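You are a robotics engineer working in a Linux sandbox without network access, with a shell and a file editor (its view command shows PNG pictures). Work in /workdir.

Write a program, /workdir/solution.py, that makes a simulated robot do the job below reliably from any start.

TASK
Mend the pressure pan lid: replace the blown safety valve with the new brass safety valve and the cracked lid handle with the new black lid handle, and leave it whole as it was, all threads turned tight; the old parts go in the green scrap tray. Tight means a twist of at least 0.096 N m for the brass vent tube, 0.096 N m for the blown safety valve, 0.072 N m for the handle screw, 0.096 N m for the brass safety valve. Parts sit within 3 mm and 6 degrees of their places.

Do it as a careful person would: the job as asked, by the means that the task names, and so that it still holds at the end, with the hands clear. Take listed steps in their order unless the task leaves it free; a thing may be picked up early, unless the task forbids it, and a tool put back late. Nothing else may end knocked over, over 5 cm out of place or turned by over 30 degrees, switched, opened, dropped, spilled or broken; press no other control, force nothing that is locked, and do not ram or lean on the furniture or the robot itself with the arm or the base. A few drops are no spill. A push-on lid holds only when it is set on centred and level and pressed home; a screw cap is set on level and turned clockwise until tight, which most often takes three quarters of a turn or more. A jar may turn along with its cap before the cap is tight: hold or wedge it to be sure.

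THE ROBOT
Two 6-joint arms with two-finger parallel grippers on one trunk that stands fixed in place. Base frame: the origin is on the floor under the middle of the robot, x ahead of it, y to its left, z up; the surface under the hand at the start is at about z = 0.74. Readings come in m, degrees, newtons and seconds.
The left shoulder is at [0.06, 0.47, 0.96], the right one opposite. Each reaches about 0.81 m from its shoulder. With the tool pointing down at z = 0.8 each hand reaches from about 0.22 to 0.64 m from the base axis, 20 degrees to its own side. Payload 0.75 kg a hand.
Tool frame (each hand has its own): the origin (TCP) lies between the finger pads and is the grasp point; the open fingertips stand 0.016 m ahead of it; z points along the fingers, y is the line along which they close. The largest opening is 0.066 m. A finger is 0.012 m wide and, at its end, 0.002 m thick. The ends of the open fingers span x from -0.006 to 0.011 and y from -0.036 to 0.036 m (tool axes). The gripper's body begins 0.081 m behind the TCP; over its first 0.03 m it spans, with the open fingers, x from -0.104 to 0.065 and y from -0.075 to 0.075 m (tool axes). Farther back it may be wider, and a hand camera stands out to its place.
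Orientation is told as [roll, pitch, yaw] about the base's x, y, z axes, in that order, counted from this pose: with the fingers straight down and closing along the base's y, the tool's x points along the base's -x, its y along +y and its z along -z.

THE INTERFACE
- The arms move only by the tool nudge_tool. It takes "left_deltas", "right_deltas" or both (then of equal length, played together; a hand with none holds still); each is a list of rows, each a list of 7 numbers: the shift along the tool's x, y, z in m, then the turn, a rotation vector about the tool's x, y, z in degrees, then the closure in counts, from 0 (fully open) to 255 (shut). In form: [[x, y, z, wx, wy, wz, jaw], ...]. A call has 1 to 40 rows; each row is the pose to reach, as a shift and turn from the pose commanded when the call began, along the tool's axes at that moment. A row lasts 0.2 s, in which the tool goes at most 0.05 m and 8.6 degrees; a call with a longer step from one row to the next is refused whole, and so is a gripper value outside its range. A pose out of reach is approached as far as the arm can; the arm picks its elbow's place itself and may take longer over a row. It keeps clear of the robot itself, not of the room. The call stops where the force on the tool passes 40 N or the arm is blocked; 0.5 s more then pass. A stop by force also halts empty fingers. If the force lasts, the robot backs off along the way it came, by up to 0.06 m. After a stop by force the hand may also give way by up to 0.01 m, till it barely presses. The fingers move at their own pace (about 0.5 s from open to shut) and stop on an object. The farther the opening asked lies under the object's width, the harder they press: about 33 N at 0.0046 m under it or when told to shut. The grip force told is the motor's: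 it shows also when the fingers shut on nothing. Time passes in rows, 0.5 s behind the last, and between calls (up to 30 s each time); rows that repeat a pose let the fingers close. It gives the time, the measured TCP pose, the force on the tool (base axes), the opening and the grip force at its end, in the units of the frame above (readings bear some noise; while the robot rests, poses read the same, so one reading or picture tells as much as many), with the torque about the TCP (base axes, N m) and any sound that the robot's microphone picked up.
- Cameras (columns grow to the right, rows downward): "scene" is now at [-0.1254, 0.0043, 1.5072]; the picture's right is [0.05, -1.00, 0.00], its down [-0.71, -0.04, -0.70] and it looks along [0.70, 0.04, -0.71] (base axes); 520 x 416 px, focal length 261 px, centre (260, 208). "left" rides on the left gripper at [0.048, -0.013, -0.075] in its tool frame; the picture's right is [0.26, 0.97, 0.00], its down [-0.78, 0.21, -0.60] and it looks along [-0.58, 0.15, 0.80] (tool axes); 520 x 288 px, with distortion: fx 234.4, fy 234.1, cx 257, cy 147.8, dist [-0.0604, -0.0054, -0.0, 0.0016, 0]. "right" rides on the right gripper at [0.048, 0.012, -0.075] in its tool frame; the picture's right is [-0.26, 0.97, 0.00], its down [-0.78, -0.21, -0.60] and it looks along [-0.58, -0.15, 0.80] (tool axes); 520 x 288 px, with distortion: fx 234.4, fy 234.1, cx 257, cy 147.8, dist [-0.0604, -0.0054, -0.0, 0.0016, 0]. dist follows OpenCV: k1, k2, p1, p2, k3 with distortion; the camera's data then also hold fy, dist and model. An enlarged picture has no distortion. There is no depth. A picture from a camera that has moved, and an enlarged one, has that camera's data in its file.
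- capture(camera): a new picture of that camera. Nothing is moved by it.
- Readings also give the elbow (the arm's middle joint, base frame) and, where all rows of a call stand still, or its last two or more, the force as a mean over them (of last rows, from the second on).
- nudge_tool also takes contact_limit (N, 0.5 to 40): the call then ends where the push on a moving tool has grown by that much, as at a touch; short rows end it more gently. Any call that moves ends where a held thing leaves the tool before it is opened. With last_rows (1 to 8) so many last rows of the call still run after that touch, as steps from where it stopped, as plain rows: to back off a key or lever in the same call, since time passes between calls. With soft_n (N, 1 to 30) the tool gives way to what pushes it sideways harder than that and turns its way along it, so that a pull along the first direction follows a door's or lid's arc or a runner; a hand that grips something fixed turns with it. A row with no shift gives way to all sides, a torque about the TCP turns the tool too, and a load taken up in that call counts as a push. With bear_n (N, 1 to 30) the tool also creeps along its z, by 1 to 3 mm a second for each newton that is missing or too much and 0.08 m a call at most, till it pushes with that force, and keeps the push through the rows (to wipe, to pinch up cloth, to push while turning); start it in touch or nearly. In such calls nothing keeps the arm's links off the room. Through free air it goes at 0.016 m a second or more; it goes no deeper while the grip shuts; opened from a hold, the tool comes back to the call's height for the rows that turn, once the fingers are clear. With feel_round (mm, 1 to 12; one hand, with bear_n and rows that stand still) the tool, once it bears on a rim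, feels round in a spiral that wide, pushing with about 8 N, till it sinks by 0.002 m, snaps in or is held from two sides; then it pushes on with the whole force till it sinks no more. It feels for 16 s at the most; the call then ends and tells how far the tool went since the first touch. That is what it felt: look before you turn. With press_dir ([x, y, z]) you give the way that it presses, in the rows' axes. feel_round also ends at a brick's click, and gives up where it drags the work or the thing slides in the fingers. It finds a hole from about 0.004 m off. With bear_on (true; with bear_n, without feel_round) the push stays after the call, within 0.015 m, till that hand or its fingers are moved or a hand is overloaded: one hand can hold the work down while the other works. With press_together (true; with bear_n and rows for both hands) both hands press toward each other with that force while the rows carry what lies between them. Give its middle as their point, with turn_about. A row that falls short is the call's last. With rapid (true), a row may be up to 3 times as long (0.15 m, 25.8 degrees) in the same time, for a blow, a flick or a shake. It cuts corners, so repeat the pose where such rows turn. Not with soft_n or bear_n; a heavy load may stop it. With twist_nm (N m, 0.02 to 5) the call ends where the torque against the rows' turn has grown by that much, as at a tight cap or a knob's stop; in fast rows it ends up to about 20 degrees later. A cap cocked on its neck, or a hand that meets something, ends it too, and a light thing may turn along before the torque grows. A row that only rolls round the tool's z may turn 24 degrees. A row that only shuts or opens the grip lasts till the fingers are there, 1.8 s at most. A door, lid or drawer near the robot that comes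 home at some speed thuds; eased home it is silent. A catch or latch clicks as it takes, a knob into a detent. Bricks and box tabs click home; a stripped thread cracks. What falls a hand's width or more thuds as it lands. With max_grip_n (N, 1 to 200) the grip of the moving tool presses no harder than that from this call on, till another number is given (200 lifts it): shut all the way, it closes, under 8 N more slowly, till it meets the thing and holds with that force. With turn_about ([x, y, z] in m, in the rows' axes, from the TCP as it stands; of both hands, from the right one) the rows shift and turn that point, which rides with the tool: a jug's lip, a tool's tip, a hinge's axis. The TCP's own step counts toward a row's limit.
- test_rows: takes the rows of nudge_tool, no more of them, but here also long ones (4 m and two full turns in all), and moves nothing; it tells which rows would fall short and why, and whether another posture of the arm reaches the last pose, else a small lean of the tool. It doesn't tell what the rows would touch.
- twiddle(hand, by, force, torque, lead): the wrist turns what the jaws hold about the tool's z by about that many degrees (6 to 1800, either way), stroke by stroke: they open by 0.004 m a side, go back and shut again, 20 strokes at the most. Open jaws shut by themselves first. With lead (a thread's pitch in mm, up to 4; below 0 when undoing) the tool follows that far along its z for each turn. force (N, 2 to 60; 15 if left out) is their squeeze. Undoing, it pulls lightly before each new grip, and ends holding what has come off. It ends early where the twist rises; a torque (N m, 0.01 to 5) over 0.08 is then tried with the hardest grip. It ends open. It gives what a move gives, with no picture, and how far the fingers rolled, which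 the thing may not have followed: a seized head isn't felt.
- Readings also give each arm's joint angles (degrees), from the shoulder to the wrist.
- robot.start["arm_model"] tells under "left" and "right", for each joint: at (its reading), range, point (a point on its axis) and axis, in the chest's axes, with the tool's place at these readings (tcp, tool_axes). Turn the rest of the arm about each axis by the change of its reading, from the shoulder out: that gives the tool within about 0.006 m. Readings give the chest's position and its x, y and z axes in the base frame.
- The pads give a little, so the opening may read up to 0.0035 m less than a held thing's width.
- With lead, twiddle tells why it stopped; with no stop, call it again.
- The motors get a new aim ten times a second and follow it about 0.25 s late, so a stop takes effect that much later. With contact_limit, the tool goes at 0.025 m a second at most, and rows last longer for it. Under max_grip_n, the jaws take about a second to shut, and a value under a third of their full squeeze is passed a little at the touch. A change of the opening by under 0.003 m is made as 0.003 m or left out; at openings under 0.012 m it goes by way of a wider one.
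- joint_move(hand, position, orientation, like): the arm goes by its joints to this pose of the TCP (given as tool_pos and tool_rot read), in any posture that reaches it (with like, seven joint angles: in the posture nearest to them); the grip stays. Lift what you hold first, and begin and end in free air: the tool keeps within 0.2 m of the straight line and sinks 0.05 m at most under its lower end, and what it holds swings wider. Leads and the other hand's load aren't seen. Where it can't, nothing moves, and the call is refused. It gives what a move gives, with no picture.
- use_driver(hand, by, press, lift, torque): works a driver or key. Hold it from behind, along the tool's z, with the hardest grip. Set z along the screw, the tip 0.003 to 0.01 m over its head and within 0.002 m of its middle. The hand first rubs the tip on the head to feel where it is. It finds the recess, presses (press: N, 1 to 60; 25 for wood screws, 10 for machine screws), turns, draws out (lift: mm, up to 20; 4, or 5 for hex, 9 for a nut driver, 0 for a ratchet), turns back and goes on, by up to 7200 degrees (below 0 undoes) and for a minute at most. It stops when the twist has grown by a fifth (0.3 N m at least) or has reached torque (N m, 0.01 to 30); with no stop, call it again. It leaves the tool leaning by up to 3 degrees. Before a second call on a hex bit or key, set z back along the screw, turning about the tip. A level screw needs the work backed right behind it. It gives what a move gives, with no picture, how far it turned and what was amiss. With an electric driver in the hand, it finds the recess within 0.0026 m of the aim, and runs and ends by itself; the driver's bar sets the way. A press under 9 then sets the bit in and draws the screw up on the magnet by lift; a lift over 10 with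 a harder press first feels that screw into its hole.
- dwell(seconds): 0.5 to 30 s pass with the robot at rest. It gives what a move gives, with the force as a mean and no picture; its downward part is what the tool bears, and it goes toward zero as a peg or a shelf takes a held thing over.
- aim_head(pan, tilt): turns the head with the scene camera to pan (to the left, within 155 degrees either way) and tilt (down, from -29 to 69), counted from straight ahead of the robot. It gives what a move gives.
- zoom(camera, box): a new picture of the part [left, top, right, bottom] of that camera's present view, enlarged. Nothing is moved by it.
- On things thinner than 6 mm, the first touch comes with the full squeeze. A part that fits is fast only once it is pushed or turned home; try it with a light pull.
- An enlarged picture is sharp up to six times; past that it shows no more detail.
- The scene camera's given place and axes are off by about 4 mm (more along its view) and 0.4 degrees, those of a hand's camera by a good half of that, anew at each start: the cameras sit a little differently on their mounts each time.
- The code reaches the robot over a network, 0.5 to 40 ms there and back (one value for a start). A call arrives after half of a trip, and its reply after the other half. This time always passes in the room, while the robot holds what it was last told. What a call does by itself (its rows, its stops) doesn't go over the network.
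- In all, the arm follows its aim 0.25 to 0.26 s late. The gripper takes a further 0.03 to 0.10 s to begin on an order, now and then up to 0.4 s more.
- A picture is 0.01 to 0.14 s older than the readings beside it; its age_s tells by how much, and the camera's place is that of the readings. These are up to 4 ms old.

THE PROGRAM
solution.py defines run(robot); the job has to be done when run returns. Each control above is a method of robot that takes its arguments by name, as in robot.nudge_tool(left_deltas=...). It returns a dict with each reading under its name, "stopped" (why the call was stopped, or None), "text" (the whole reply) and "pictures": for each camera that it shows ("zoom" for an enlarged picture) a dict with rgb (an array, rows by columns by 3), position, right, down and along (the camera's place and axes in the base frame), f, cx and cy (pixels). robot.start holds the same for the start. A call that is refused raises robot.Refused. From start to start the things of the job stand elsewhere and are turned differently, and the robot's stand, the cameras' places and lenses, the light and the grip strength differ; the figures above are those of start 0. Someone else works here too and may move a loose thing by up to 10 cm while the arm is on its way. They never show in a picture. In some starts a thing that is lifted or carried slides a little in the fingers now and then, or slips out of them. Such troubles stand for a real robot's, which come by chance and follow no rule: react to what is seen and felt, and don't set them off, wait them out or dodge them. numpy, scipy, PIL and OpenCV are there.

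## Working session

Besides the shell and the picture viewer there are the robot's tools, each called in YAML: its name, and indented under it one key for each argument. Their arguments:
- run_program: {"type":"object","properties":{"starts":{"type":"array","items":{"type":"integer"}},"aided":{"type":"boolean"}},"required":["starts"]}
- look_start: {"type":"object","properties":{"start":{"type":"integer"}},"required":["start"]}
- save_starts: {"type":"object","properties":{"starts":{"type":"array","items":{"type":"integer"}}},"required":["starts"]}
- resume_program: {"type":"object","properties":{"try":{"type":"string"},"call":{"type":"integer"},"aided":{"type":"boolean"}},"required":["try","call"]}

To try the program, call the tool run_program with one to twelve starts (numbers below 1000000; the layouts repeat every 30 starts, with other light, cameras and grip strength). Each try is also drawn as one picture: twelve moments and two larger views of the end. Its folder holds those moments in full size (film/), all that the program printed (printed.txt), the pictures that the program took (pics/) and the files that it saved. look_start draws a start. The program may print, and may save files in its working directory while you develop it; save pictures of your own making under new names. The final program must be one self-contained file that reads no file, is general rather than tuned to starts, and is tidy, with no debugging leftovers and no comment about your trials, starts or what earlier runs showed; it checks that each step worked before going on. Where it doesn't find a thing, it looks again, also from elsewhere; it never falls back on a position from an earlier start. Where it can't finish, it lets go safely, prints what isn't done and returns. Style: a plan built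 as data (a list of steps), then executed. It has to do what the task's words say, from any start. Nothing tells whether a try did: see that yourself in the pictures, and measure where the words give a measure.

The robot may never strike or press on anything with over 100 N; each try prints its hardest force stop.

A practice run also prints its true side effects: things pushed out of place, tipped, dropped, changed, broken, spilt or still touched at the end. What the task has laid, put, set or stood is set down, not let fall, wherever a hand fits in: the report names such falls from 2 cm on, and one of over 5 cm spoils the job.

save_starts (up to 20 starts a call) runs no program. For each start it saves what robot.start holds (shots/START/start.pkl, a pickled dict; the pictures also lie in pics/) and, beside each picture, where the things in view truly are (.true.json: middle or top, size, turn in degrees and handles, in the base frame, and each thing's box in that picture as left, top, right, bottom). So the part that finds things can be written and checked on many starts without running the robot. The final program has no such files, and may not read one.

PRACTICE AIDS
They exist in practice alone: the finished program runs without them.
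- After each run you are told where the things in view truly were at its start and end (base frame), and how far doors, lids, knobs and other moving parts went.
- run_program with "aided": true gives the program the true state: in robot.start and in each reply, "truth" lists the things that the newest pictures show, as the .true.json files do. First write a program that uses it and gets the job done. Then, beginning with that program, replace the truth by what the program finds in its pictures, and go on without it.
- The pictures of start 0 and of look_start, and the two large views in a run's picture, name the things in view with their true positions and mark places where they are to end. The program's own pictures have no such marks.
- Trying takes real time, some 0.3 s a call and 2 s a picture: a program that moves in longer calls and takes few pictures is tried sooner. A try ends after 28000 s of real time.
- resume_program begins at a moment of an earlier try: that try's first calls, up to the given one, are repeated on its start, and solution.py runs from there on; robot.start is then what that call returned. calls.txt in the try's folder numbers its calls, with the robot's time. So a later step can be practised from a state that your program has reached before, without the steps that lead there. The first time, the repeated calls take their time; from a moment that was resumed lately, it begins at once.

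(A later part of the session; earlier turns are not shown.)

```bash
cd /workdir; cat src/60_bench.py
```

```text
# ---------------------------------------------------------------- the bench: seeing it and moving over it

STILL, NUDGED, UNSURE, WAY_OFF = (0.7 * MM, 0.4), (2 * MM, 2.0), (9 * MM, 4.0), (22 * MM, 6.0)
IN_HAND = [((1.2 * MM, 0.3 * MM, 1.2 * MM), (1.5, 3, 2)), ((4 * MM, 0.5 * MM, 4 * MM), (4, 14, 8)),
           ((9 * MM, 1 * MM, 9 * MM), (6, 32, 10))]
BY_ITS_HEAD = [((2 * MM, 0.5 * MM, 2 * MM), (8, 8, 1)), IN_HAND[-1]]
PLAY = {HANDLES: ((0.4 * MM, 0.4 * MM, 0.03 * MM), (0.03, 0.03, 1.5)), GUARDS: ((MM, MM, 0.03 * MM), (0.03, 0.03, 3.0))}
AT_REST = [((1.5 * MM, 1.5 * MM, 0.6 * MM), (2, 2, 3)), ((8 * MM, 8 * MM, 1.5 * MM), (5, 5, 14))]


class Bench:
    """The two arms and what they know of the things on the table."""

    def __init__(self, robot):
        self.link = Link(robot)
        self.left, self.right = self.arms = Arm(self.link, "left"), Arm(self.link, "right")
        self.lid, self.tray, self.scrap = self.bases = (
            Thing("lid", LIDS), Thing("repair tray", TRAYS), Thing("scrap tray", SCRAPS))
        things = [*self.bases,
                  Thing("cracked handle", HANDLES, FADED, self.lid, np.eye(4)),
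                  Thing("guard", GUARDS, STEEL, self.lid, np.eye(4)),
                  Thing("inner screw", SCREWS, STEEL, self.lid, INNER.seat, INNER),
                  Thing("outer screw", SCREWS, STEEL, self.lid, OUTER.seat, OUTER),
                  Thing("blown valve", VALVES, SOOTY, self.lid, VENT.seat, VENT, seen=False),
                  Thing("new handle", HANDLES, BLACK, self.tray, shift(-144.4 * MM, 65.9 * MM, 4 * MM)),
                  Thing("screwdriver", DRIVERS, BRASS, self.tray, shift(0, -62.5 * MM, 4 * MM), seen=False),
                  Thing("new valve", VALVES, BRASS, post=VENT)]
        self.things = {thing.name: thing for thing in things}
        self.plates = [self.things["new handle"], self.things["guard"]]
        self.edges, self.home, self.parking = None, None, False

    def other(self, arm):
        return self.right if arm is self.left else self.left

    def nearest_arm(self, point, rather=None):
        return min(self.arms, key=lambda arm: arm.distance(point) - 0.12 * (arm is (rather or self.left)))

    def known(self, *without):
        """The things whose place is known, but for the given ones and what rides on those."""
        def sure(thing):
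            return not isinstance(thing, Thing) or (
                thing.seat is not None and not thing.lost and thing not in without and sure(thing.holder))
        return [thing for thing in self.things.values() if sure(thing)]

    def held(self, arm):
        return next((thing for thing in self.known() if thing.holder is arm), None)

    def solids(self, *without):
        return [part.moved(thing.place) for thing in self.known(*without) if thing.holder not in self.arms
                for part in thing.kind.model if part.blocks]

    def hiders(self, arm, point, *without):
        """What may stand between an arm's camera and a point."""
        near = [thing for thing in self.known()
                if thing not in without and np.linalg.norm(thing.focus - point) < 0.1 + thing.kind.size]
        return [arm.in_view()] + [(thing.kind.model, thing.place, (0.7 if thing.seen else 2) * MM) for thing in near]

    def whole(self, base, without=None):
        """The parts that have been seen to ride on a tray or the lid, and the model of it with them."""
        riders = [thing for thing in self.things.values()
                  if thing.holder is base and thing.seen and not thing.lost and thing is not without]
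        return riders, base.kind.model + [part for thing in riders for part in moved(thing.kind.model, thing.seat)]

    # ------------------------------------------------------------ the hand cameras

    def sight(self, arm, views, base, point, without=None):
        """Correct the place of a tray or the lid, and the arm's joint offsets. Tells whether it was there."""
        things = self.whole(base, without)[0]
        loose = [thing for thing in things if base is self.lid and not thing.post]
        model = base.kind.model + [part for thing in things if thing not in loose
                                   for part in moved(thing.kind.model, thing.seat)]
        riders = [Rider(thing.kind.model, thing.seat, np.eye(4) if self.misfit(thing) < 3.5 * MM else thing.seat,
                        doubts(*PLAY[thing.kind]), thing.kind.foot) for thing in loose]
        strays = [base.stray, UNSURE] if base.viewer is arm else [UNSURE, WAY_OFF]
        seen = arm.sight(views, model, base.place, carry(inv(base.place), point), strays,
                         self.hiders(arm, point, base, *things), riders)
        if seen.score >= FAIR:
            base.seat, base.viewer, base.stray = seen.place, arm, STILL
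            for thing, seat in zip(loose, seen.seats):
                thing.seat = seat
        return seen.score >= FAIR or seen.count < 30

    def misfit(self, part, seat=np.eye(4)):
        """How far the screw holes of the handle or the guard lie from where they are at a seat on the lid."""
        holes = [INNER.seat[:3, 3], OUTER.seat[:3, 3]]
        off = carry(part.seat, holes) - carry(seat, holes)
        seated = part.holder is self.lid and off[:, 2].max() < 2.6 * MM
        return np.linalg.norm(off[:, :2], axis=1).max() if seated else np.inf

    def refit(self, arm, views, thing, slacks):
        """Correct the place of a part. `slacks` say how far it may have shifted and turned: along the tool's
        axes if it is held, else along the table's. Tells whether it was there."""
        axes = thing.place[:3, :3].T @ (arm.place[:3, :3] if thing.holder is arm else np.eye(3))
        seen, _ = find_any(views, thing.kind.model, thing.place, [doubts(*slack, axes) for slack in slacks],
                           thing.kind.focus, self.hiders(arm, thing.focus, thing))
        if seen.score >= PLAIN:
            thing.put(thing.holder, seen.place)
            thing.seen, thing.viewer = True, arm
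            self.ground(arm, thing)
        return seen.score >= PLAIN

    def ground(self, arm, thing):
        """A part on the bare table that seems to float or to be sunk in tells how far the arm's shoulder sags."""
        hold, sag = inv(arm.place) @ thing.place, TABLE - carry(thing.place, thing.kind.points)[:, 2].min()
        if thing.holder is None and abs(sag) < 9 * MM:
            arm.offsets[1] += sag / arm.slopes(carry(hold, thing.kind.middle))[2, 1]
            thing.put(None, arm.place @ hold)

    def examine(self, arm, thing, point=None, slacks=AT_REST):
        """Look at a thing from where the hand is, and at what it lies on."""
        point = thing.focus if point is None else point
        views = arm.views(point, *thing.kind.spans)
        base = thing if thing in self.bases else thing.holder
        if base in self.bases and not self.sight(arm, views, base, point, None if base is thing else thing):
            raise Lost(base)
        if base is None and thing.viewer is not arm:
            slacks = slacks[1:]
        if base is not thing and not self.refit(arm, views[::-1] if base and thing.seen else views, thing, slacks):
            raise Lost(thing)
        return views

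    def vantage(self, arm, point, height, side=0.0):
        """A pose from which the hand's camera has a clear view of a point."""
        way = point - arm.chain.points[0]
        facing = pose(point, turn((0, 0, np.degrees(np.arctan2(way[1], way[0])))))
        upright = spin(side) @ pose(rot=DOWNWARD) @ shift(0, 0, -height - TIP[2])
        poses = [facing @ pose(rot=turn((0, -lean, 0))) @ upright for lean in (0, 12, 24, 36)]
        strains = [arm.strain(tool) + 0.5 * k for k, tool in enumerate(poses)]
        return poses[int(np.argmin(strains))]

    def visit(self, arm, thing):
        if thing.holder is None and thing not in self.bases and arm.learnt_at is None:
            self.visit(arm, min(self.bases, key=lambda base: arm.distance(base.focus)))
        self.travel(arm, self.vantage(arm, thing.focus, 0.06 if arm.learnt_at is not None else 0.09), 0.06)
        return self.examine(arm, thing)

    # ------------------------------------------------------------ moving

    def outline(self, arm, opening=None):
        """Points of the hand and of what it holds, in the tool's frame."""
        thing = self.held(arm)
        if thing:
            return np.vstack([hand_points(arm.opening), carry(thing.seat, thing.kind.points)])
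        return np.vstack([hand_points(arm.opening), hand_points(opening or arm.opening)])

    def travel(self, arm, goal, opening=None):
        """Go up, across and down again, no higher than it takes to clear everything."""
        if self.other(arm).distance(self.other(arm).place[:3, 3]) > 0.3 and not self.parking:
            self.park(self.other(arm))
        end = arm.posture(goal)
        if end is None:
            raise Trouble(f"a place is out of the {arm.side} arm's reach")
        start, points, solids = arm.place, self.outline(arm, opening), self.solids()
        shares = np.linspace(0, 1, 2 + int(max(gap(start, goal)[0] / 0.02, np.abs(end - arm.joints).max() / 6)))
        path = [arm.chain.forward(arm.joints + arm.offsets + share * (end - arm.joints)) for share in shares]
        margin, level = (14 if self.held(arm) else 22) * MM, min(start[2, 3], goal[2, 3])
        for share, tool in zip(shares, path):
            tool[2, 3] = max(level, start[2, 3] + share * (goal[2, 3] - start[2, 3]))
            while clearance(solids, carry(tool, points), margin) < margin:
                level = tool[2, 3] = tool[2, 3] + 4 * MM
        for tool in path:
            tool[2, 3] = max(tool[2, 3], level)
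        if level > start[2, 3] + 3 * MM:
            arm.move(path[0], pace=0.012)
        arm.move(*path[1:], opening=opening)
        if level > goal[2, 3] + 3 * MM:
            arm.move(goal, pace=0.012)

    def park(self, arm):
        """Take an arm out of the way and out of the head camera's view."""
        goal = pose(arm.chain.points[0] * (1, 1.17, 0) + (0.22, 0, 1.08), DOWNWARD)
        if gap(arm.place, goal)[0] > 0.04:
            self.parking = True
            try:
                if arm.height() < TABLE + 0.12:
                    arm.move(shift(0, 0, 0.05) @ arm.place, pace=0.012)
                self.travel(arm, goal)
            finally:
                self.parking = False

    # ------------------------------------------------------------ finding room

    def room(self, points, solids):
        """How far points lie, seen from above, from what stands higher than they do."""
        out = np.ones(len(points))
        for solid in solids:
            if solid.points[:, 2].max() > points[0, 2]:
                hull = ConvexHull(solid.points[:, :2]).equations
                out = np.minimum(out, (points[:, :2] @ hull[:, :2].T + hull[:, 2]).max(1))
        return out

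    def brink(self, points):
        """How far points lie from the table's edge."""
        return -(points[:, :2] @ self.edges[:, :2].T + self.edges[:, 2]).max(1)

    def free_seats(self, thing, holder, rest, arms, headings=range(0, 360, 45), margin=0.04, places=1):
        """For each heading the best free seats on a tray's floor or the table, the best first."""
        if holder:
            half, frame = holder.kind.model[0].points.max(0) - 0.025, holder.place @ shift(0, 0, 4 * MM)
        else:
            half, frame = (0.175, 0.6), shift(0.47, 0.15, TABLE)
        grid = np.array(list(product(np.arange(-half[0], half[0], 0.015), np.arange(-half[1], half[1], 0.015), [0])))
        middles, solids = carry(frame, grid), self.solids(thing)
        effort = np.linalg.norm(middles - thing.focus, axis=1) / 0.3
        for arm in arms:
            effort += (np.maximum(np.abs(arm.distance(middles) - 0.4) - 0.09, 0) / 0.05) ** 2
        options = []
        for heading in headings:
            shadow = carry(spin(heading) @ rest, thing.kind.points) * (1, 1, 0)
            shadow = shadow[np.unique((shadow / 0.018).round(), axis=0, return_index=True)[1]] + 2 * MM * UP
            points = carry(frame, (grid[:, None] + shadow).reshape(-1, 3))
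            room = self.room(points, solids).reshape(len(grid), -1).min(1)
            brink = self.brink(points).reshape(len(grid), -1).min(1) if holder is None else 1.0
            cost = (effort + 20 * np.maximum(1 - room / margin, 0) ** 2 + 100 * (room < 0.004)
                    + (np.maximum(0.045 - brink, 0) / 0.005) ** 2)
            for _ in range(places):
                seat = frame @ flat(*grid[cost.argmin()], heading) @ rest
                options.append((cost.min(), inv(holder.place) @ seat if holder else seat))
                cost[np.linalg.norm(grid - grid[cost.argmin()], axis=1) < 0.4 / places] = np.inf
        options.sort(key=lambda option: option[0])
        return [seat for cost, seat in options if cost < options[0][0] + (2 if holder else 16)]
```

```bash
cd /workdir; cat src/70_handling.py
```

```text
# ---------------------------------------------------------------- picking up and putting down

Choice = namedtuple("Choice", "cost grip opening seat")
Leg = namedtuple("Leg", "cost arm spot choice")
NO_WAY, HOPELESS, REGRIP = Choice(np.inf, None, None, None), 30.0, 6.0
SPIRAL = [(0, 0, 0)] * 4 + [(0.8 * MM * np.cos(a), 0.8 * MM * np.sin(a), 0) for a in np.arange(5) * 4 * np.pi / 5]


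def leaning(up):
    """What it costs to lean the hand so far that the base's z lies along `up` in the tool's axes."""
    lean = np.degrees(np.arccos(np.clip(-up[..., 2], -1, 1)))
    sideways = np.degrees(np.arcsin(np.clip(up[..., 1], -1, 1)))
    return np.where(lean < 56, (lean / 22) ** 2 + (sideways / 9) ** 2, np.inf)


def crowding(arm, tool, width, solids, own, give=0.0):
    """What it costs to come down there, close or open the fingers on a thing and go up, and the opening to use.
    The fingers may brush the `solids` by so much as these `give`."""
    best, shut = (np.inf, None), carry(tool, hand_points(width + 2.5 * MM))

    def room(points):
        if clearance(own, points, MM, SWAY) < 0.2 * MM or clearance(solids, points, MM, SWAY, give) < 0.2 * MM:
            return 0.0
        return min(clearance(solids, points + height * MM * UP, 6 * MM, SWAY, give) for height in (4, 11, 20, 35))

    least = room(shut)
    strain = np.inf if least < MM else max(arm.strain(tool), arm.strain(shift(0, 0, 0.05) @ tool) - 3)
    for side, extra in ((7 * MM, 0.0), (3 * MM, 1.0)):
        opening = max(width + 2 * side, 0.014)
        if strain + extra < best[0]:
            spare = min(room(carry(tool, hand_points(opening))), least)
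            if spare > MM:
                best = min(best, (strain + extra + ((6 * MM - spare) / (2.5 * MM)) ** 2, opening), key=lambda b: b[0])
    return best


class Fitting:
    """A held thing on the way to its seat, from which heights are counted. `error` is how far the camera
    misjudges the thing's place in the fingers."""

    def __init__(self, arm, thing, spot, seat):
        self.arm, self.thing, self.spot, self.seat = arm, thing, spot, seat
        self.error = np.zeros(3)

    @property
    def foot(self):
        return carry(self.thing.seat, self.thing.kind.foot) - self.error

    @property
    def height(self):
        return self.arm.height(self.foot) - self.point(0.0)[2]

    def point(self, height):
        return carry(self.spot.place(self.seat), self.thing.kind.foot) + height * UP

    def tool(self, height):
        return shift(0, 0, height) @ self.spot.place(self.seat) @ inv(self.thing.seat) @ pose(self.error)

    def holes(self):
        """How far aside the hole of each plate lies."""
        offs = [carry(plate.place, self.seat[:3, 3]) - self.spot.place(self.seat)[:3, 3] for plate in self.spot.plates]
        return np.array(offs or [np.zeros(3)]) * (1, 1, 0)

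    def aim(self, height, aside=(0, 0, 0), within=0.35 * MM):
        self.arm.line_up(pose(aside) @ self.tool(height), self.foot, sinking=True, within=within)

    def sink(self, height, spare=0.0):
        return self.arm.sink(self.point(height)[2], self.foot, spare)

    def plumb(self, height):
        self.arm.plumb(self.point(height)[2], self.foot)

    def lift(self, height):
        for _ in range(3):
            if self.height < height - MM:
                self.plumb(height)

    def learn(self):
        """The thing stands on the hole's rim: what it seems higher or lower is an error along the line of sight."""
        ray, off = unit(self.foot - self.arm.mount[:3, 3]), self.height - self.spot.depth
        if (-1.0 if self.spot.plates else -2.5) * MM < off < 2.5 * MM:
            self.error = self.error + 0.5 * off * ray / (self.arm.place[2, :3] @ ray)


class Hands(Finder):
    """Takes things from wherever they lie to wherever they are to go."""

    def choose(self, arm, thing, place, spot, memo=None, give=0.0):
        """The grip that suits best both to take a thing at a place and to put it at a spot."""
        memo, grips = {} if memo is None else memo, thing.kind.grips
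        if "solids" not in memo:
            memo["solids"] = self.solids(thing), [part for part in self.whole(thing)[1] if part.blocks]
        solids, model = memo["solids"]

        def crowded(where, grip, give=0.0):
            key = arm, ((where @ grip.tool).round(4) + 0.0).tobytes(), grip.width, give
            if key not in memo:
                memo[key] = crowding(arm, where @ grip.tool, grip.width, solids, moved(model, where), give)
            return memo[key]

        places = np.array([place] + [spot.place(seat) for seat in spot.seats])
        leans = leaning(places[:, 2, :3] @ np.array([grip.tool[:3, :3] for grip in grips]))
        costs = np.array([[grip.cost] for grip in grips]) + leans[:, :1] + spot.fuss * leans[:, 1:]
        best = Choice(HOPELESS, None, None, None)
        for index, k in zip(*np.unravel_index(np.argsort(costs, axis=None), costs.shape)):
            if costs[index, k] > best.cost - 0.3:
                break
            cost, opening = crowded(place, grips[index], give)
            if costs[index, k] + cost < best.cost - 0.3:
                cost += costs[index, k] + crowded(places[k + 1], grips[index])[0]
                best = min(best, Choice(cost, grips[index], opening, spot.seats[k]), key=cost_of)
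        return best if best.grip else NO_WAY

    def choose_seat(self, arm, thing, spot):
        """The seat of a spot that suits best for a thing as it is held."""
        solids, options = self.solids(), []
        for seat in spot.seats:
            tool = spot.place(seat) @ inv(thing.seat)
            if leaning(tool[2, :3]) < HOPELESS:
                raised = shift(0, 0, 1.5 * MM + spot.depth / 4) @ tool
                cost, opening = crowding(arm, raised, arm.opening + 1.5 * MM, solids, [])
                cost += spot.fuss * leaning(tool[2, :3]) + gap(arm.place, tool)[1] / 180
                options.append(Choice(cost, None, opening, seat))
        return min((choice for choice in options if choice.cost < HOPELESS), key=cost_of, default=NO_WAY)

    def approach(self, arm, thing, tool, opening, slacks=AT_REST):
        """Bring the open fingers round a thing, looking on the way. `tool` gives their newest goal."""
        top = carry(thing.place, thing.kind.points)
        top = top[np.linalg.norm((top - carry(tool(), TIP))[:, :2], axis=1) < 0.03, 2].max()
        over = top - carry(tool(), TIP)[2] + 6 * MM
        self.travel(arm, shift(0, 0, over + 0.025) @ tool(), opening)
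        self.examine(arm, thing, slacks=slacks)
        arm.move(shift(0, 0, over + 2 * MM) @ tool(), pace=0.008)
        for _ in range(3):
            arm.settle(shift(0, 0, over) @ tool())
            self.examine(arm, thing, slacks=slacks)
            if np.linalg.norm(arm.miss(tool(), TIP)[:2]) < 2.5 * MM:
                break
        self.descend(arm, tool())

    def descend(self, arm, goal):
        level = carry(goal, TIP)[2]
        if arm.height() > level + 3 * MM:
            arm.line_up(goal, within=0.7 * MM)
            arm.plumb(level + 2 * MM)
        arm.line_up(goal, sinking=True)
        arm.sink(level)

    def seize(self, arm, thing, choice):
        self.approach(arm, thing, lambda: thing.place @ choice.grip.tool, choice.opening)
        if not -6 * MM < arm.grip(0.0) - choice.grip.width < 3 * MM or arm.opening < 0.5 * MM:
            thing.misses.append(carry(thing.place, thing.kind.middle))
            self.withdraw(arm, choice.opening)
            raise Lost(thing)

    def withdraw(self, arm, opening):
        arm.grip(opening)
        arm.plumb(arm.height() + 0.018)

    def grasp(self, arm, thing, choice):
        """Close the fingers on a part, which they draw to their middle."""
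        self.seize(arm, thing, choice)
        line, thing.hints = arm.place[:3, 1], [(thing.holder, thing.seat)]
        off = carry(arm.place, (0, 0, 0.01)) - carry(thing.place @ choice.grip.tool, (0, 0, 0.01))
        thing.put(arm, pose(line * (line @ off)) @ thing.place)

    def take(self, arm, thing, choice):
        """Grip a thing and lift it. A screw or valve that takes the lid along is left for more undoing."""
        holder = thing.holder
        rooted = holder is self.lid and thing.post
        self.grasp(arm, thing, choice)
        start = carry(arm.place, TIP)
        for heights in ((6, 11), (18, 25)) if rooted else ((24,),):
            for height in heights:
                arm.nudge(start + height * MM * UP)
            if rooted and self.lid_follows(arm, start, heights[-1] * MM):
                for height in (arm.height() - start[2]) * np.array([0.6, 0.25, 0.0]):
                    arm.nudge(start + (height + MM) * UP)
                arm.bear()
                thing.holder, thing.seat = thing.hints[0]
                thing.wound, holder.stray = max(thing.wound, 0.0) + 200, UNSURE
                self.withdraw(arm, choice.opening)
                raise Trouble(f"the {thing.name} is not free yet")
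        thing.wound = 0.0
        if holder:
            holder.stray = NUDGED
        self.check_hold(arm, thing)

    def lid_follows(self, arm, start, height):
        """Whether the lid has come up with a part that was gripped at a point and was to rise by a height.
        Its weight keeps the hand far below that."""
        lid, rise = self.lid, carry(arm.place, TIP) - start
        views, (riders, model) = arm.views(start, 0.10), self.whole(lid)
        others, about = self.hiders(arm, start, lid, *riders), carry(inv(lid.place), start)
        tipped = lid.place @ twist(np.r_[0, 0, 0, 0, -np.degrees(rise[2] / (about[0] + LID_RADIUS * MM)), 0], about)
        still = find(views, model, lid.place, doubts((2 * MM, 2 * MM, MM), 1.0), about, others)
        lifted = find(views, model, pose(rise) @ tipped, doubts(MM + 0.07 * rise[2], 1.2), about, others)
        if rise[2] < height - 11 * MM:
            return lifted.score > still.score - 0.15
        return lifted.score > max(still.score + 0.05, FAIR) and carry(lifted.place, about)[2] > start[2] + 0.6 * rise[2]

    def check_hold(self, arm, thing, views=None):
        """See how a thing sits in the fingers."""
        if arm.opening < 0.5 * MM:
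            raise Trouble(f"the {thing.name} has slipped out of the fingers")
        slacks = BY_ITS_HEAD if thing.kind is SCREWS else IN_HAND
        if not self.refit(arm, views or arm.views(thing.focus, thing.kind.spans[-1]), thing, slacks):
            raise Trouble(f"the {thing.name} has shifted in the fingers")

    def lookout(self, arm, thing, above, target):
        """A pose near `above` from which a held thing hides little of its target."""
        marks = target + MM * np.array([(x, y, 0.5) for x in range(-16, 17, 8) for y in range(-16, 17, 8)])
        points, solids, options = self.outline(arm), self.solids(), []
        ahead, aside = np.cross(above[:3, 1], -UP), above[:3, 1] * (1, 1, 0)
        for x, y in product((0, -0.022), (0, -0.035, 0.035)):
            tool = pose(x * ahead + y * aside) @ above
            arm.lens.camera = tool @ arm.mount
            shown = arm.lens.inside(arm.lens.project(marks), 12) & ~hidden(
                arm.lens.eye, marks, [(hand(arm.opening), tool), (thing.kind.model, tool @ thing.seat)], MM)
            if clearance(solids, carry(tool, points), 0.01) > 8 * MM:
                options.append((shown.mean() - np.hypot(x, y) * 4 - 0.05 * arm.strain(tool), tool))
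        return max(options, key=lambda option: option[0], default=(0, above))[1]

    def compare(self, arm, thing, base, target):
        """See a held thing and the place where it is to go in the same pictures."""
        views = arm.views(carry(thing.place, thing.kind.foot), *thing.kind.spans)
        self.sight(arm, views, base, target)
        self.check_hold(arm, thing, views[::-1])

    def put(self, arm, thing, spot, choice):
        """Set a held thing down, or into its hole, and let go."""
        way, base, depth = Fitting(arm, thing, spot, choice.seat), spot.holder, spot.depth
        thing.hints = [(base, choice.seat)] + thing.hints[-1:]
        self.travel(arm, self.lookout(arm, thing, way.tool(depth + 0.035), way.point(depth)))
        if base and not self.sight(arm, arm.views(way.point(depth), 0.16, 0.06), base, way.point(depth)):
            raise Lost(base)
        self.check_hold(arm, thing)
        self.travel(arm, way.tool(depth + 0.022))
        arm.move(way.tool(depth + 7 * MM), pace=0.006)
        if depth:
            self.plug(way)
        else:
            self.hover(way, looks=3 * (base is self.lid))
            way.aim(0.0, within=MM)
            way.sink(-0.7 * MM)
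            if base is self.lid:
                self.trim(arm, thing)
        off = way.point(0.0) - carry(thing.place, thing.kind.foot)
        self.release(arm, thing, base, off if depth else off * UP, choice.opening)

    def hover(self, way, looks=3):
        """Bring a held thing close over its place."""
        arm, height = way.arm, way.spot.depth + 3.5 * MM
        arm.settle(way.tool(height), way.foot)
        for _ in range(looks):
            self.compare(arm, way.thing, way.spot.holder, way.point(way.spot.depth))
            if np.abs(arm.miss(way.tool(height), way.foot) / ([2 * MM] * 3 + [2.5] * 3)).max() < 1:
                return
            arm.settle(way.tool(height), way.foot)

    def plug(self, way):
        """Peck at a hole till a held thing is in it. Give up where something else is in the way or shifts."""
        depth, start = way.spot.depth, way.point(0.0)
        for nudge in SPIRAL:
            self.hover(way)
            holes = way.holes()
            if np.linalg.norm(holes[0] - holes[-1]) > 2.2 * MM or np.linalg.norm(way.point(0.0) - start) > 0.014:
                break
            if self.peck(way, holes.mean(0) + nudge):
                return self.find_stud(way) if way.spot.plates else None
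            if way.height > depth + 3.5 * MM:
                break
            way.lift(depth + 4 * MM)
            if way.spot.plates:
                self.examine(way.arm, way.spot.plates[-1])
        raise Trouble(f"the {way.thing.name} does not go into its place")

    def peck(self, way, aside):
        """Try once to lower a held thing into its hole, or through the plates. Tells whether that worked."""
        depth = way.spot.depth
        way.aim(depth - (MM if way.spot.plates else 0), aside)
        if way.sink(depth - 3.2 * MM) > 1.6 * MM:
            self.compare(way.arm, way.thing, way.spot.holder, way.point(depth))
            way.learn()
            return False
        if way.spot.plates:
            way.aim(depth - 4.5 * MM, way.holes()[0])
            return way.sink(depth - 5.7 * MM) < 2 * MM
        if depth > 5.2 * MM:
            way.plumb(MM)
        return way.sink(0.0, spare=MM) < max(2 * MM, depth / 3)

    def find_stud(self, way):
        """Under the plates, peck on till a screw's tip has dropped into its stud."""
        way.plumb(STUD_THREAD + 1.5 * MM)
        for count, nudge in enumerate(SPIRAL[2:8]):
            if count:
                way.lift(STUD_THREAD + 2.5 * MM)
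            way.aim(STUD_THREAD, nudge)
            if way.sink(-0.5 * MM) < 1.7 * MM:
                return

    def release(self, arm, thing, base, off, opening):
        """Let go of a thing, which then lies `off` from where it was held, and see that it does."""
        arm.bear(2)
        thing.put(base, pose(off) @ thing.place if base else thing.kind.settled(thing.place))
        self.withdraw(arm, opening)
        if base:
            base.stray = NUDGED
        self.examine(arm, thing)

    def trim(self, arm, thing):
        """Slide a held part that rests on the lid till it is seen to be in its place."""
        for _ in range(4):
            arm.bear()
            self.compare(arm, thing, self.lid, carry(self.lid.place, thing.kind.foot))
            goal, foot = self.lid.place @ inv(thing.seat), carry(thing.seat, thing.kind.foot)
            if np.abs(arm.miss(goal, foot)[[0, 1, 5]] / (0.6 * MM, 0.6 * MM, 1.2)).max() < 1:
                return
            arm.line_up(goal, foot)

    def straighten(self, arm, thing):
        """Push a part that lies askew on the lid into its place."""
        choice = self.choose(arm, thing, thing.place, Spot(self.lid, [np.eye(4)]))
        if choice is NO_WAY:
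            raise Trouble(f"the fingers have no room at the {thing.name}")
        self.grasp(arm, thing, choice)
        self.trim(arm, thing)
        self.release(arm, thing, self.lid, np.zeros(3), choice.opening)

    def set_down(self, arm, thing):
        """Free a hand: where the thing lies best, or else on the table just as it is held."""
        arm.bear()
        with suppress(Trouble):
            arm.plumb(arm.height() + 0.012)
            self.check_hold(arm, thing)
            stops = self.stopovers(thing, [arm], Spot(self.lid, [np.eye(4)]))
            legs = [Leg(choice.cost + REGRIP * (not stop.depth), arm, stop, choice)
                    for stop in stops for choice in [self.choose_seat(arm, thing, stop)] if choice is not NO_WAY]
            for leg in sorted(legs, key=cost_of)[:2]:
                with suppress(Trouble):
                    if thing.holder is arm:
                        self.put(arm, thing, leg.spot, leg.choice)
        if thing.holder is arm and arm.grip(0.0) > 0.5 * MM:
            with suppress(Trouble):
                seat = self.free_seats(thing, None, thing.kind.rests[0], [arm], [0], 0.07)[0]
                way = carry(seat - thing.place, thing.kind.middle)
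                lowest = carry(arm.place, self.outline(arm))[:, 2].min()
                self.travel(arm, shift(*way[:2], TABLE + 0.025 - lowest) @ arm.place)
            for level in np.arange(arm.height(), TABLE + 2 * MM, -4 * MM):
                if arm.sink(level) > 3.5 * MM:
                    break
            arm.bear()
            arm.grip(arm.opening + 0.012)
        if thing.holder is arm:
            thing.put(None, thing.place)
            thing.lost = True

    def stopovers(self, thing, arms, spot):
        """Spots to take a new grip at, first those where a thing lies most nearly as it has to end."""
        wanted, kind = spot.place(spot.seats[0])[2, :3], thing.kind
        stops = [self.rack(thing)] if kind.thread and spot.holder is self.lid else []
        for rest in sorted(kind.rests + kind.slants, key=lambda rest: angle_between(rest[2, :3], wanted)):
            headings = (0, 30) if kind.thread and abs(rest[2, 2]) > 0.99 else range(0, 360, 45)
            seats = self.free_seats(thing, None, rest, arms, headings, 0.07, 3 if kind.thread else 6)
            stops += [Spot(None, [seat @ spin(angle) for angle in kind.spins]) for seat in seats]
        return stops

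    def rack(self, thing):
        """The first hole of the rack that is free and takes a screw or valve."""
        holes = RACK_HOLES[2:] if thing.kind is VALVES else RACK_HOLES[1::-1]
        others = [other.focus for other in self.known(thing)
                  if other.kind.thread and other.holder not in self.arms]
        x = max((x * MM for x, _ in holes),
                key=lambda x: min([0.012] + [np.linalg.norm(carry(self.tray.place, (x, 0, 0.02)) - p) for p in others]))
        depth = min(-thing.kind.foot[2], (RACK_TOP - 4) * MM)
        height = RACK_TOP * MM - depth - thing.kind.foot[2]
        return Spot(self.tray, [flat(x, 0, height, heading) for heading in range(0, 360, 30)], depth)

    def next_leg(self, thing, arm, spot, give=0.0):
        """Which hand takes a thing where next, on the easiest way to a spot that `arm` is to put it at.
        Where the thing lies too close to others, the fingers have to squeeze in."""
        memo = {}

        def first_leg(stop, onward):
            if thing.holder in self.arms:
                choices = {thing.holder: self.choose_seat(thing.holder, thing, stop)}
            else:
                choices = {one: self.choose(one, thing, thing.place, stop, memo, give)
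                           for one in self.arms if one.distance(thing.focus) < 0.72}
            options = [Leg(choice.cost + onward, one, stop, choice)
                       for one, choice in choices.items() if one is arm or stop is not spot]
            return min(options, key=cost_of, default=Leg(np.inf, arm, stop, NO_WAY))

        best, goals = first_leg(spot, 0.0), {spot: 0.0}
        stops = self.stopovers(thing, {arm, self.nearest_arm(thing.focus)}, spot) if best.cost > 1.5 * REGRIP else []
        for legs in (1, 2, 3):
            reached = {}
            for stop in stops:
                if best.cost < (2 * legs - 0.5) * REGRIP:
                    return best
                place = stop.place(stop.seats[0]) if stop.holder else thing.kind.settled(stop.seats[0])
                onward = REGRIP + min([self.choose(arm, thing, place, goal, memo).cost + rest
                                       for goal, rest in goals.items()], default=np.inf)
                if onward < best.cost:
                    best = min(best, first_leg(stop, onward), key=cost_of)
                    reached[stop] = onward
            goals = dict(sorted(reached.items(), key=lambda item: item[1])[:8])
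            stops = [stop for stop in stops if stop not in reached]
        if best.cost == np.inf and thing.holder in self.arms:
            best = min((first_leg(stop, 0.0) for stop in self.stopovers(thing, [thing.holder], spot)), key=cost_of)
        if best.cost == np.inf and give > 4 * MM:
            raise Trouble(f"no hand finds a way to take the {thing.name} there")
        return best if best.cost < np.inf else self.next_leg(thing, arm, spot, give + 1.5 * MM)

    def bring(self, thing, arm, spot):
        """Take a thing to a spot, with stops to turn it or to change hands where that is needed."""
        for _ in range(5):
            leg = None
            if thing.holder not in self.arms:
                viewer = self.nearest_arm(thing.focus, arm)
                if gap(viewer.place, pose(thing.focus))[0] > 0.06 or thing.viewer is not viewer:
                    self.visit(viewer, thing)
                leg = self.next_leg(thing, arm, spot)
                if leg.arm is not viewer:
                    self.visit(leg.arm, thing)
                self.take(leg.arm, thing, leg.choice)
                leg = leg._replace(choice=self.choose_seat(leg.arm, thing, leg.spot))
            if not leg or leg.choice is NO_WAY:
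                leg = self.next_leg(thing, arm, spot)
            self.put(leg.arm, thing, leg.spot, leg.choice)
            if leg.spot is spot:
                return
        raise Trouble(f"the {thing.name} could not be turned the right way up")

    def drag_lid(self, goal):
        """Slide the lid along the table."""
        arm, lid = self.left, self.lid
        choice = self.choose(arm, lid, lid.place, Spot(None, [goal]))
        if choice is NO_WAY:
            raise Trouble("the lid is out of reach")
        self.seize(arm, lid, choice)
        hold = inv(arm.place) @ lid.place
        try:
            arm.move(shift(0, 0, MM) @ goal @ inv(hold), pace=0.006, turn_pace=1.5)
            arm.bear()
        finally:
            there = arm.place @ hold
            lid.seat = pose(carry(there, lid.kind.focus) * (1, 1, 0) + TABLE * UP) @ spin(yaw_of(there)) @ pose(
                -lid.kind.focus * (1, 1, 0))
            lid.stray = (3 * MM, 3.0)
            self.withdraw(arm, choice.opening)
        self.examine(arm, lid)

    def can_slide(self, goal):
        """Whether the lid has room to slide to a place."""
        shadow = np.vstack([samples(LID[:1], 0.02), samples(HANDLE[4:5], 0.02)]) * (1, 1, 0) + 9 * MM * UP
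        grip, solids, rooms = samples(HANDLE[2:4], 0.02) * (1, 1, 0) + 0.03 * UP, self.solids(self.lid), []
        for share in np.linspace(0, 1, 5):
            low, high = (carry(between(self.lid.place, goal, share), points) for points in (shadow, grip))
            rooms.append(min(self.room(low, solids).min(), self.room(high, solids).min(), self.brink(low).min()))
        return min(rooms) > min(0.018, rooms[0] - 2 * MM)
```

```bash
cd /workdir; cat src/80_job.py src/90_plan.py
```

```text
# ---------------------------------------------------------------- the steps of the job

FACE = MM * np.stack([*np.meshgrid(*[np.linspace(-3.2, 3.2, 64)] * 2), np.full((64, 64), 4.0)], -1)


def face_disc(radius):
    return np.repeat(np.linalg.norm(FACE[..., :2], axis=-1, keepdims=True) < radius, 3, -1).astype(np.float32)


def face_of(view, head):
    """The fine detail in the top of a screw's head, as if seen from straight above."""
    tone, disc = tone_of(view.read(view.smooth, view.project(carry(head, FACE)))), face_disc(2.6 * MM)
    return tone - cv2.GaussianBlur(tone * disc, (0, 0), 2.5) / (cv2.GaussianBlur(disc, (0, 0), 2.5) + 1e-6)


def sameness(before, after):
    """Near 1 where the cross in a screw's head has not turned between two looks."""
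    disc = face_disc(2.5 * MM)
    return cv2.matchTemplate(before, after[5:-5, 5:-5], cv2.TM_CCORR_NORMED, mask=disc[5:-5, 5:-5]).max()


class Job(Hands):
    """Each step first sees what is left of it to do, so that it can be tried again."""

    def survey(self):
        for arm in self.arms:
            if not arm.calibrated:
                arm.calibrate()
        for base in self.bases:
            if base.seat is None:
                self.locate(base)
        self.map_table()
        self.visit(self.left, self.tray)
        if self.things["new valve"] not in self.known():
            self.search(self.things["new valve"])

    def empty_hands(self):
        for arm in self.arms:
            thing = self.held(arm)
            if thing:
                self.set_down(arm, thing)
            if arm.height() < TABLE + 0.1:
                arm.bear()
                self.withdraw(arm, max(arm.opening + 6 * MM, 0.014) if arm.jaw == SHUT else None)

    def recover(self):
        """After a setback: free the hands, and find what has gone astray."""
        for arm in self.arms:
            arm.shunned += [arm.place] if arm.height() < TABLE + 0.1 else []
        self.empty_hands()
        for base in self.bases:
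            if base.lost:
                self.regain(base)
        for thing in self.things.values():
            if thing.lost:
                self.search(thing)
        if self.home is not None and self.beyond(self.lid.place) > 0.035:
            self.pull_in()

    def regain(self, base):
        """Find a tray or the lid anew, and then each loose part on it by itself."""
        loose = [thing for thing in self.whole(base)[0] if thing.wound <= 0]
        self.locate(base)
        for thing in loose:
            thing.seen, thing.lost, thing.hints = False, True, [(base, thing.seat)]

    def beyond(self, place):
        """How far the lid's threads lie too far out for an upright left hand, with the lid at a place."""
        return max(self.left.distance(carry(place, post.seat[:3, 3])) for post in (OUTER, VENT)) - 0.52

    def pull_in(self):
        """Slide the lid to where the left hand can stand upright over its screws."""
        arm, lid = self.left, self.lid
        self.visit(arm, lid)
        self.home = lid.place if self.home is None else self.home

        def cost(place):
            far = self.right.distance(carry(place, (0.175, 0, 0))) - 0.58
            return (gap(place, lid.place)[0] / 0.1 + (gap(place, lid.place)[1] / 30) ** 2
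                    + (max(self.beyond(place), 0) / 0.01) ** 2 + (max(far, 0) / 0.04) ** 2)

        if self.beyond(lid.place) > 0.018:
            options = [shift(x * MM, y * MM) @ lid.place @ spin(turned)
                       for x, y, turned in product(range(-160, 21, 10), range(-60, 161, 10), range(-24, 25, 8))]
            self.drag_lid(next(place for place in sorted(options, key=cost) if self.can_slide(place)))
            if self.beyond(lid.place) > 0.035:
                raise Trouble("the lid is still too far away")

    def put_back(self):
        """Slide the lid to where it stood."""
        distance, angle = gap(self.lid.place, self.home)
        if (distance > 0.015 or angle > 8) and self.can_slide(self.home):
            self.drag_lid(self.home)

    def store(self, part, side, tray):
        """Set a part down in a tray, the same way up as it is."""
        arm, tray, kind = getattr(self, side), self.things[tray], part.kind
        if part.holder is not tray:
            self.undo(part)
            rests = [rest for rest in kind.rests if abs(rest[2, 2] - part.place[2, 2]) < 0.55]
            seats = [seat for rest in rests for seat in self.free_seats(part, tray, rest, [arm])]
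            self.bring(part, arm, Spot(tray, [seat @ spin(angle) for seat in seats for angle in kind.spins]))

    def shelve(self, part):
        """Stand a screw in the rack."""
        if part.holder is not self.tray or part.seat[2, 2] < 0.95:
            self.undo(part)
            self.bring(part, self.left, self.rack(part))

    def mount(self, part):
        """Put the handle on the lid's studs, or the guard on the handle. What lies over it has to come off first."""
        handle, guard = self.plates
        screws = [thing for thing in self.known() if thing.kind is SCREWS and thing.holder is self.lid]
        if part is guard:
            self.mount(handle)
        for attempt in range(4):
            if self.misfit(part) < (1.3 + 0.3 * attempt if part is guard else 3.0) * MM:
                return
            if part is guard and self.misfit(part) < 9 * MM:
                self.straighten(self.left, part)
            else:
                for screw in screws:
                    self.shelve(screw)
                if part is handle and guard.holder is self.lid:
                    self.store(guard, "left", "repair tray")
                self.bring(part, self.left, Spot(self.lid, [np.eye(4)], 0.0 if part is guard else STUDS))
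            self.examine(self.left, self.lid, part.focus)
        raise Trouble(f"the {part.name} does not sit in its place")

    def stands(self, part, within=3 * MM):
        """Whether a screw or valve is in its hole."""
        if not part.post or part.holder is not self.lid:
            return False
        length = part.kind.thread.length
        return (np.linalg.norm((part.seat - part.post.seat)[:2, 3]) < within and part.seat[2, 2] > 0.97
                and part.rise < length + min(0.6 * (-part.kind.foot[2] - length), 3.5 * MM))

    def insert(self, part):
        """Stand a screw or valve straight in its hole, on the start of its thread."""
        thread, plates = part.kind.thread, self.plates if part.kind is SCREWS else []
        seats = [shift(0, 0, thread.length) @ part.post.seat @ spin(heading) for heading in range(0, 360, 30)]
        for _ in range(4):
            if self.stands(part, 3 * MM if part.wound > 0 else min(0.9 + 0.25 * part.tries, 3) * MM):
                return
            if plates:
                self.mount(plates[-1])
            self.bring(part, self.left, Spot(self.lid, seats, -part.kind.foot[2] - thread.length, plates))
            part.tries += 1
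        raise Trouble(f"the {part.name} does not stand in its hole")

    # ------------------------------------------------------------ turning

    def engage(self, part, sign):
        """Have the open fingers round a screw or valve. Gives the roll at which to grip it for a stroke.
        A screw's head is so flat that the fingertips have to rest on the guard while it is near its seat."""
        arm, post, thread = self.left, part.post, part.kind.thread
        slacks = [((0.6 * MM, 0.6 * MM, 1.5 * MM), (2, 2, 13 if thread.period else 0.1))]
        wide, rested = thread.opening + 7 * MM, 0.0

        def hover():
            return np.clip(0.8 * (part.rise - 1.6 * MM) if sign > 0 else 0.6 * (part.rise - 0.7 * MM), 0, 2.4 * MM)

        def tool():
            return self.lid.place @ pose((part.seat - post.seat)[:3, 3] * (1, 1, 0) + hover() * UP) @ post.tool

        if np.greater(gap(arm.place, tool()), (8 * MM, 15)).any():
            self.approach(arm, part, tool, wide, slacks)
        for attempt in range(7):
            resting = not thread.period and hover() < 0.3 * MM
            if resting:
                if abs(arm.told[2, 3] - rested) > 0.25 * MM:
                    arm.sink(carry(tool(), TIP)[2] - 1.2 * MM, again=attempt > 0)
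                arm.bear(post.rest)
                rested = arm.told[2, 3]
            view = self.examine(arm, part, slacks=slacks)[-1]
            miss = arm.miss(tool(), TIP)
            aside = np.linalg.norm(miss[:2])
            high = abs(miss[2]) > thread.leeway * (1.5 if resting else 1.1) + 0.1 * MM * attempt
            if aside < thread.leeway * (1 + 0.15 * attempt) and not high and abs(miss[5]) < 3:
                break
            if aside > 3 * MM or high and resting:
                arm.grip(wide)
                arm.plumb(carry(tool(), TIP)[2] + 4 * MM)
                arm.settle(shift(0, 0, 3 * MM) @ tool())
                self.descend(arm, tool())
            elif high:
                arm.plumb(carry(tool(), TIP)[2])
            arm.line_up(tool(), within=0.45 * thread.leeway)
        else:
            raise Trouble(f"the fingers do not get round the {part.name}")
        arm.set_jaw(thread.opening)
        if thread.period:
            start = -0.4 * sign * post.half
            return start + wrap(yaw_of(arm.place) - yaw_of(part.place) - start, thread.period)
        part.face = face_of(view, pose(part.place[:3, 3], self.lid.place[:3, :3]))
        return -sign * post.half

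    def wind(self, part, degrees):
        """Note that a part has been turned clockwise by so much."""
        thread = part.kind.thread
        rise = np.clip(part.rise - degrees / 360 * thread.pitch, 0, thread.length)
        part.seat = shift(0, 0, rise) @ part.post.seat @ spin(yaw_of(part.seat) - degrees)
        part.wound += degrees
        self.lid.stray = NUDGED

    def grips_it(self, part):
        return -2.6 * MM < self.left.opening - part.kind.thread.width < 3 * MM

    def let_go(self, part):
        """Open the fingers and roll back to the middle of the stroke."""
        self.left.grip(part.kind.thread.opening)
        self.left.roll(wrap(yaw_of(self.left.place) - yaw_of(self.lid.place @ part.post.tool)))

    def spin_to(self, part, sign, goal):
        """Turn a part that runs easily till `wound` has come to a goal. The part's height keeps that count honest.
        Tells whether it got there."""
        arm, half, thread, idle = self.left, part.post.half, part.kind.thread, 0.0
        for _ in range(int(abs(goal - part.wound) / (10 * half)) + 4):
            if sign * (goal - part.wound) <= 0 or sign > 0 and idle > 600 and part.rise > thread.length - MM:
                break
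            start = self.engage(part, sign)
            if (part.rise if sign > 0 else thread.length - part.rise) > 1.3 * MM:
                seen = 360 * (thread.length - part.rise + sign * 0.8 * MM) / thread.pitch
                idle += max(part.wound - seen, 0.0)
                part.wound = sign * min(sign * part.wound, sign * seen)
            rolled = 0.0
            for _ in range(2):
                count = int(np.clip(np.ceil(sign * (goal - part.wound) / (2 * half)), 1, 4 if thread.period else 5))
                starts = [start] + [-sign * half] * (count - 1)
                stopped = arm.strokes([angle - rolled for angle in starts], sign * half - rolled)
                sound = not stopped and self.grips_it(part)
                if sound or sign > 0:
                    self.wind(part, sum(sign * half - angle for angle in starts))
                if not sound or sign * (goal - part.wound) <= 0:
                    break
                start, rolled = -sign * half, sign * half
            self.let_go(part)
        return sign * (goal - part.wound) <= 0

    def wrench(self, part, sign, needed):
        """Slow strokes with the lid pressed down: clockwise till so many have met the part's seat, the other way
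        till so many have turned it. At its seat a valve stops the wrist or takes the lid along, and a screw
        stays behind in the fingers."""
        arm, post, thread = self.left, part.post, part.kind.thread
        start, count, limit = self.engage(part, sign), 0, dict(twist_nm=thread.twist) if sign > 0 else {}
        for stroke in range(int(700 / post.half)):
            heading, before, touching = yaw_of(self.lid.place), part.face, arm.touching
            arm.roll(start)
            arm.grip(0.0)
            sound, stopped, rolled = self.grips_it(part), None, 0.0
            if sound:
                arm.bear(thread.press + (min(stroke, 6) if sign < 0 else 0))
                rolled = yaw_of(arm.place)
                stopped = arm.roll(sign * post.half - start, pace=5.0, **limit)
                sound, rolled = self.grips_it(part), wrap(rolled - yaw_of(arm.place))
                self.wind(part, rolled)
                arm.bear(post.rest if touching else 0)
            self.let_go(part)
            self.lid.stray = (2 * MM, 0.5 * post.half)
            start = self.engage(part, sign)
            if thread.period:
                turned = rolled - wrap(heading - yaw_of(self.lid.place))
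                stuck = stopped or abs(rolled - turned) > 8
            else:
                stuck = sameness(before, part.face) > 0.39
                turned = 0.0 if stuck else rolled
            part.wound += turned - rolled
            if sound:
                count = count + 1 if bool(stuck) == (sign > 0) else max(count - 2, 0)
            if count == needed:
                return
        raise Trouble(f"the {part.name} does not {'get tight' if sign > 0 else 'come loose'}")

    def undo(self, part, goal=None):
        """Unscrew a part till so many degrees of its thread are left, or else till it stands loose in its hole."""
        if not self.stands(part):
            return
        goal = goal or -0.1 * part.full - 220
        if part.wound > part.full - 270:
            self.wrench(part, -1, 1 if part.kind.thread.period else 2)
        if part.wound > goal:
            if not self.spin_to(part, -1, goal):
                raise Trouble(f"the {part.name} does not come out")
            self.withdraw(self.left, part.kind.thread.opening)

    def run_down(self, part, goal=None):
        """Screw a part in by so many degrees, or else till about its seat. One that doesn't catch its thread
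        has to come out again."""
        self.insert(part)
        if not self.spin_to(part, 1, goal or part.full + (-130 if part.kind.thread.period else 130)):
            if part.rise > part.kind.thread.length - MM:
                self.shelve(part)
            raise Trouble(f"the {part.name} does not go in")

    def tighten(self, part):
        """Turn a part on till it is tight on its seat. One that sticks before its seat has to come out again."""
        self.run_down(part)
        self.wrench(part, 1, 2 if part.kind.thread.period else 4)
        if part.rise > 2 * MM:
            self.shelve(part)
            raise Trouble(f"the {part.name} stuck before its seat")
        part.seat, part.wound = part.post.seat @ spin(yaw_of(part.seat)), part.full
        self.withdraw(self.left, part.kind.thread.opening)

    def askew(self, plate):
        """Whether the handle or the guard lies off its place by more than is safe."""
        distance, angle = gap(plate.seat @ pose(plate.kind.middle), pose(plate.kind.middle))
        return max(distance / (2.1 * MM), angle / 3.4) > 1 + 0.15 * plate.tries

    def clamp(self, part):
        """Tighten a screw on the handle and the guard. Where they turn askew, ease it and set them straight."""
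        while True:
            self.tighten(part)
            self.examine(self.left, self.lid, part.focus)
            plates = list(filter(self.askew, self.plates))
            if not plates:
                return
            self.wrench(part, -1, 3)
            self.withdraw(self.left, part.kind.thread.opening)
            for plate in plates:
                plate.tries += 1
                self.straighten(self.left, plate)


# ---------------------------------------------------------------- the plan

Step = namedtuple("Step", "text skill part details", defaults=(None, ()))
PLAN = [
    Step("find the things", Job.survey),
    Step("pull the lid within reach", Job.pull_in),
    Step("undo most of the outer screw", Job.undo, "outer screw", (100,)),
    Step("undo the inner screw", Job.undo, "inner screw"),
    Step("stand the inner screw in the rack", Job.shelve, "inner screw"),
    Step("undo the rest of the outer screw", Job.undo, "outer screw"),
    Step("stand the outer screw in the rack", Job.shelve, "outer screw"),
    Step("lay the guard in the repair tray", Job.store, "guard", ("left", "repair tray")),
    Step("lay the cracked handle in the scrap tray", Job.store, "cracked handle", ("right", "scrap tray")),
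    Step("undo the blown valve", Job.undo, "blown valve"),
    Step("put the blown valve in the scrap tray", Job.store, "blown valve", ("right", "scrap tray")),
    Step("stand the new valve in its hole", Job.insert, "new valve"),
    Step("screw the new valve in", Job.run_down, "new valve"),
    Step("tighten the new valve", Job.tighten, "new valve"),
    Step("put the new handle on", Job.mount, "new handle"),
    Step("put the guard on", Job.mount, "guard"),
    Step("stand the inner screw in its hole", Job.insert, "inner screw"),
    Step("stand the outer screw in its hole", Job.insert, "outer screw"),
    Step("start the outer screw on its thread", Job.run_down, "outer screw", (750,)),
    Step("screw the inner screw in", Job.run_down, "inner screw"),
    Step("tighten the inner screw", Job.clamp, "inner screw"),
    Step("screw the outer screw in", Job.run_down, "outer screw"),
    Step("tighten the outer screw", Job.tighten, "outer screw"),
    Step("slide the lid back", Job.put_back),
]
TRIES = 6


def execute(job, plan):
    """Work through the steps, each with several tries. Gives those that are left."""
    left, setbacks, shaken = list(plan), Counter(), False
    while left and setbacks[left[0].text] < TRIES:
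        step = left[0]
        try:
            if shaken:
                job.recover()
            step.skill(job, *([job.things[step.part]] if step.part else []), *step.details)
            left, shaken = left[1:], False
        except Exception as trouble:
            print(f"Setback in '{step.text}': {trouble}")
            setbacks[step.text] += 1
            shaken = True
    return left


def leave(job):
    """Let go of everything and take the hands away."""
    with suppress(Exception):
        job.empty_hands()
    for arm in job.arms:
        with suppress(Exception):
            job.park(arm)


def run(robot):
    job = Job(robot)
    left = execute(job, PLAN)
    leave(job)
    print("Not done: " + "; ".join(step.text for step in left) if left else "The lid is mended.")
```

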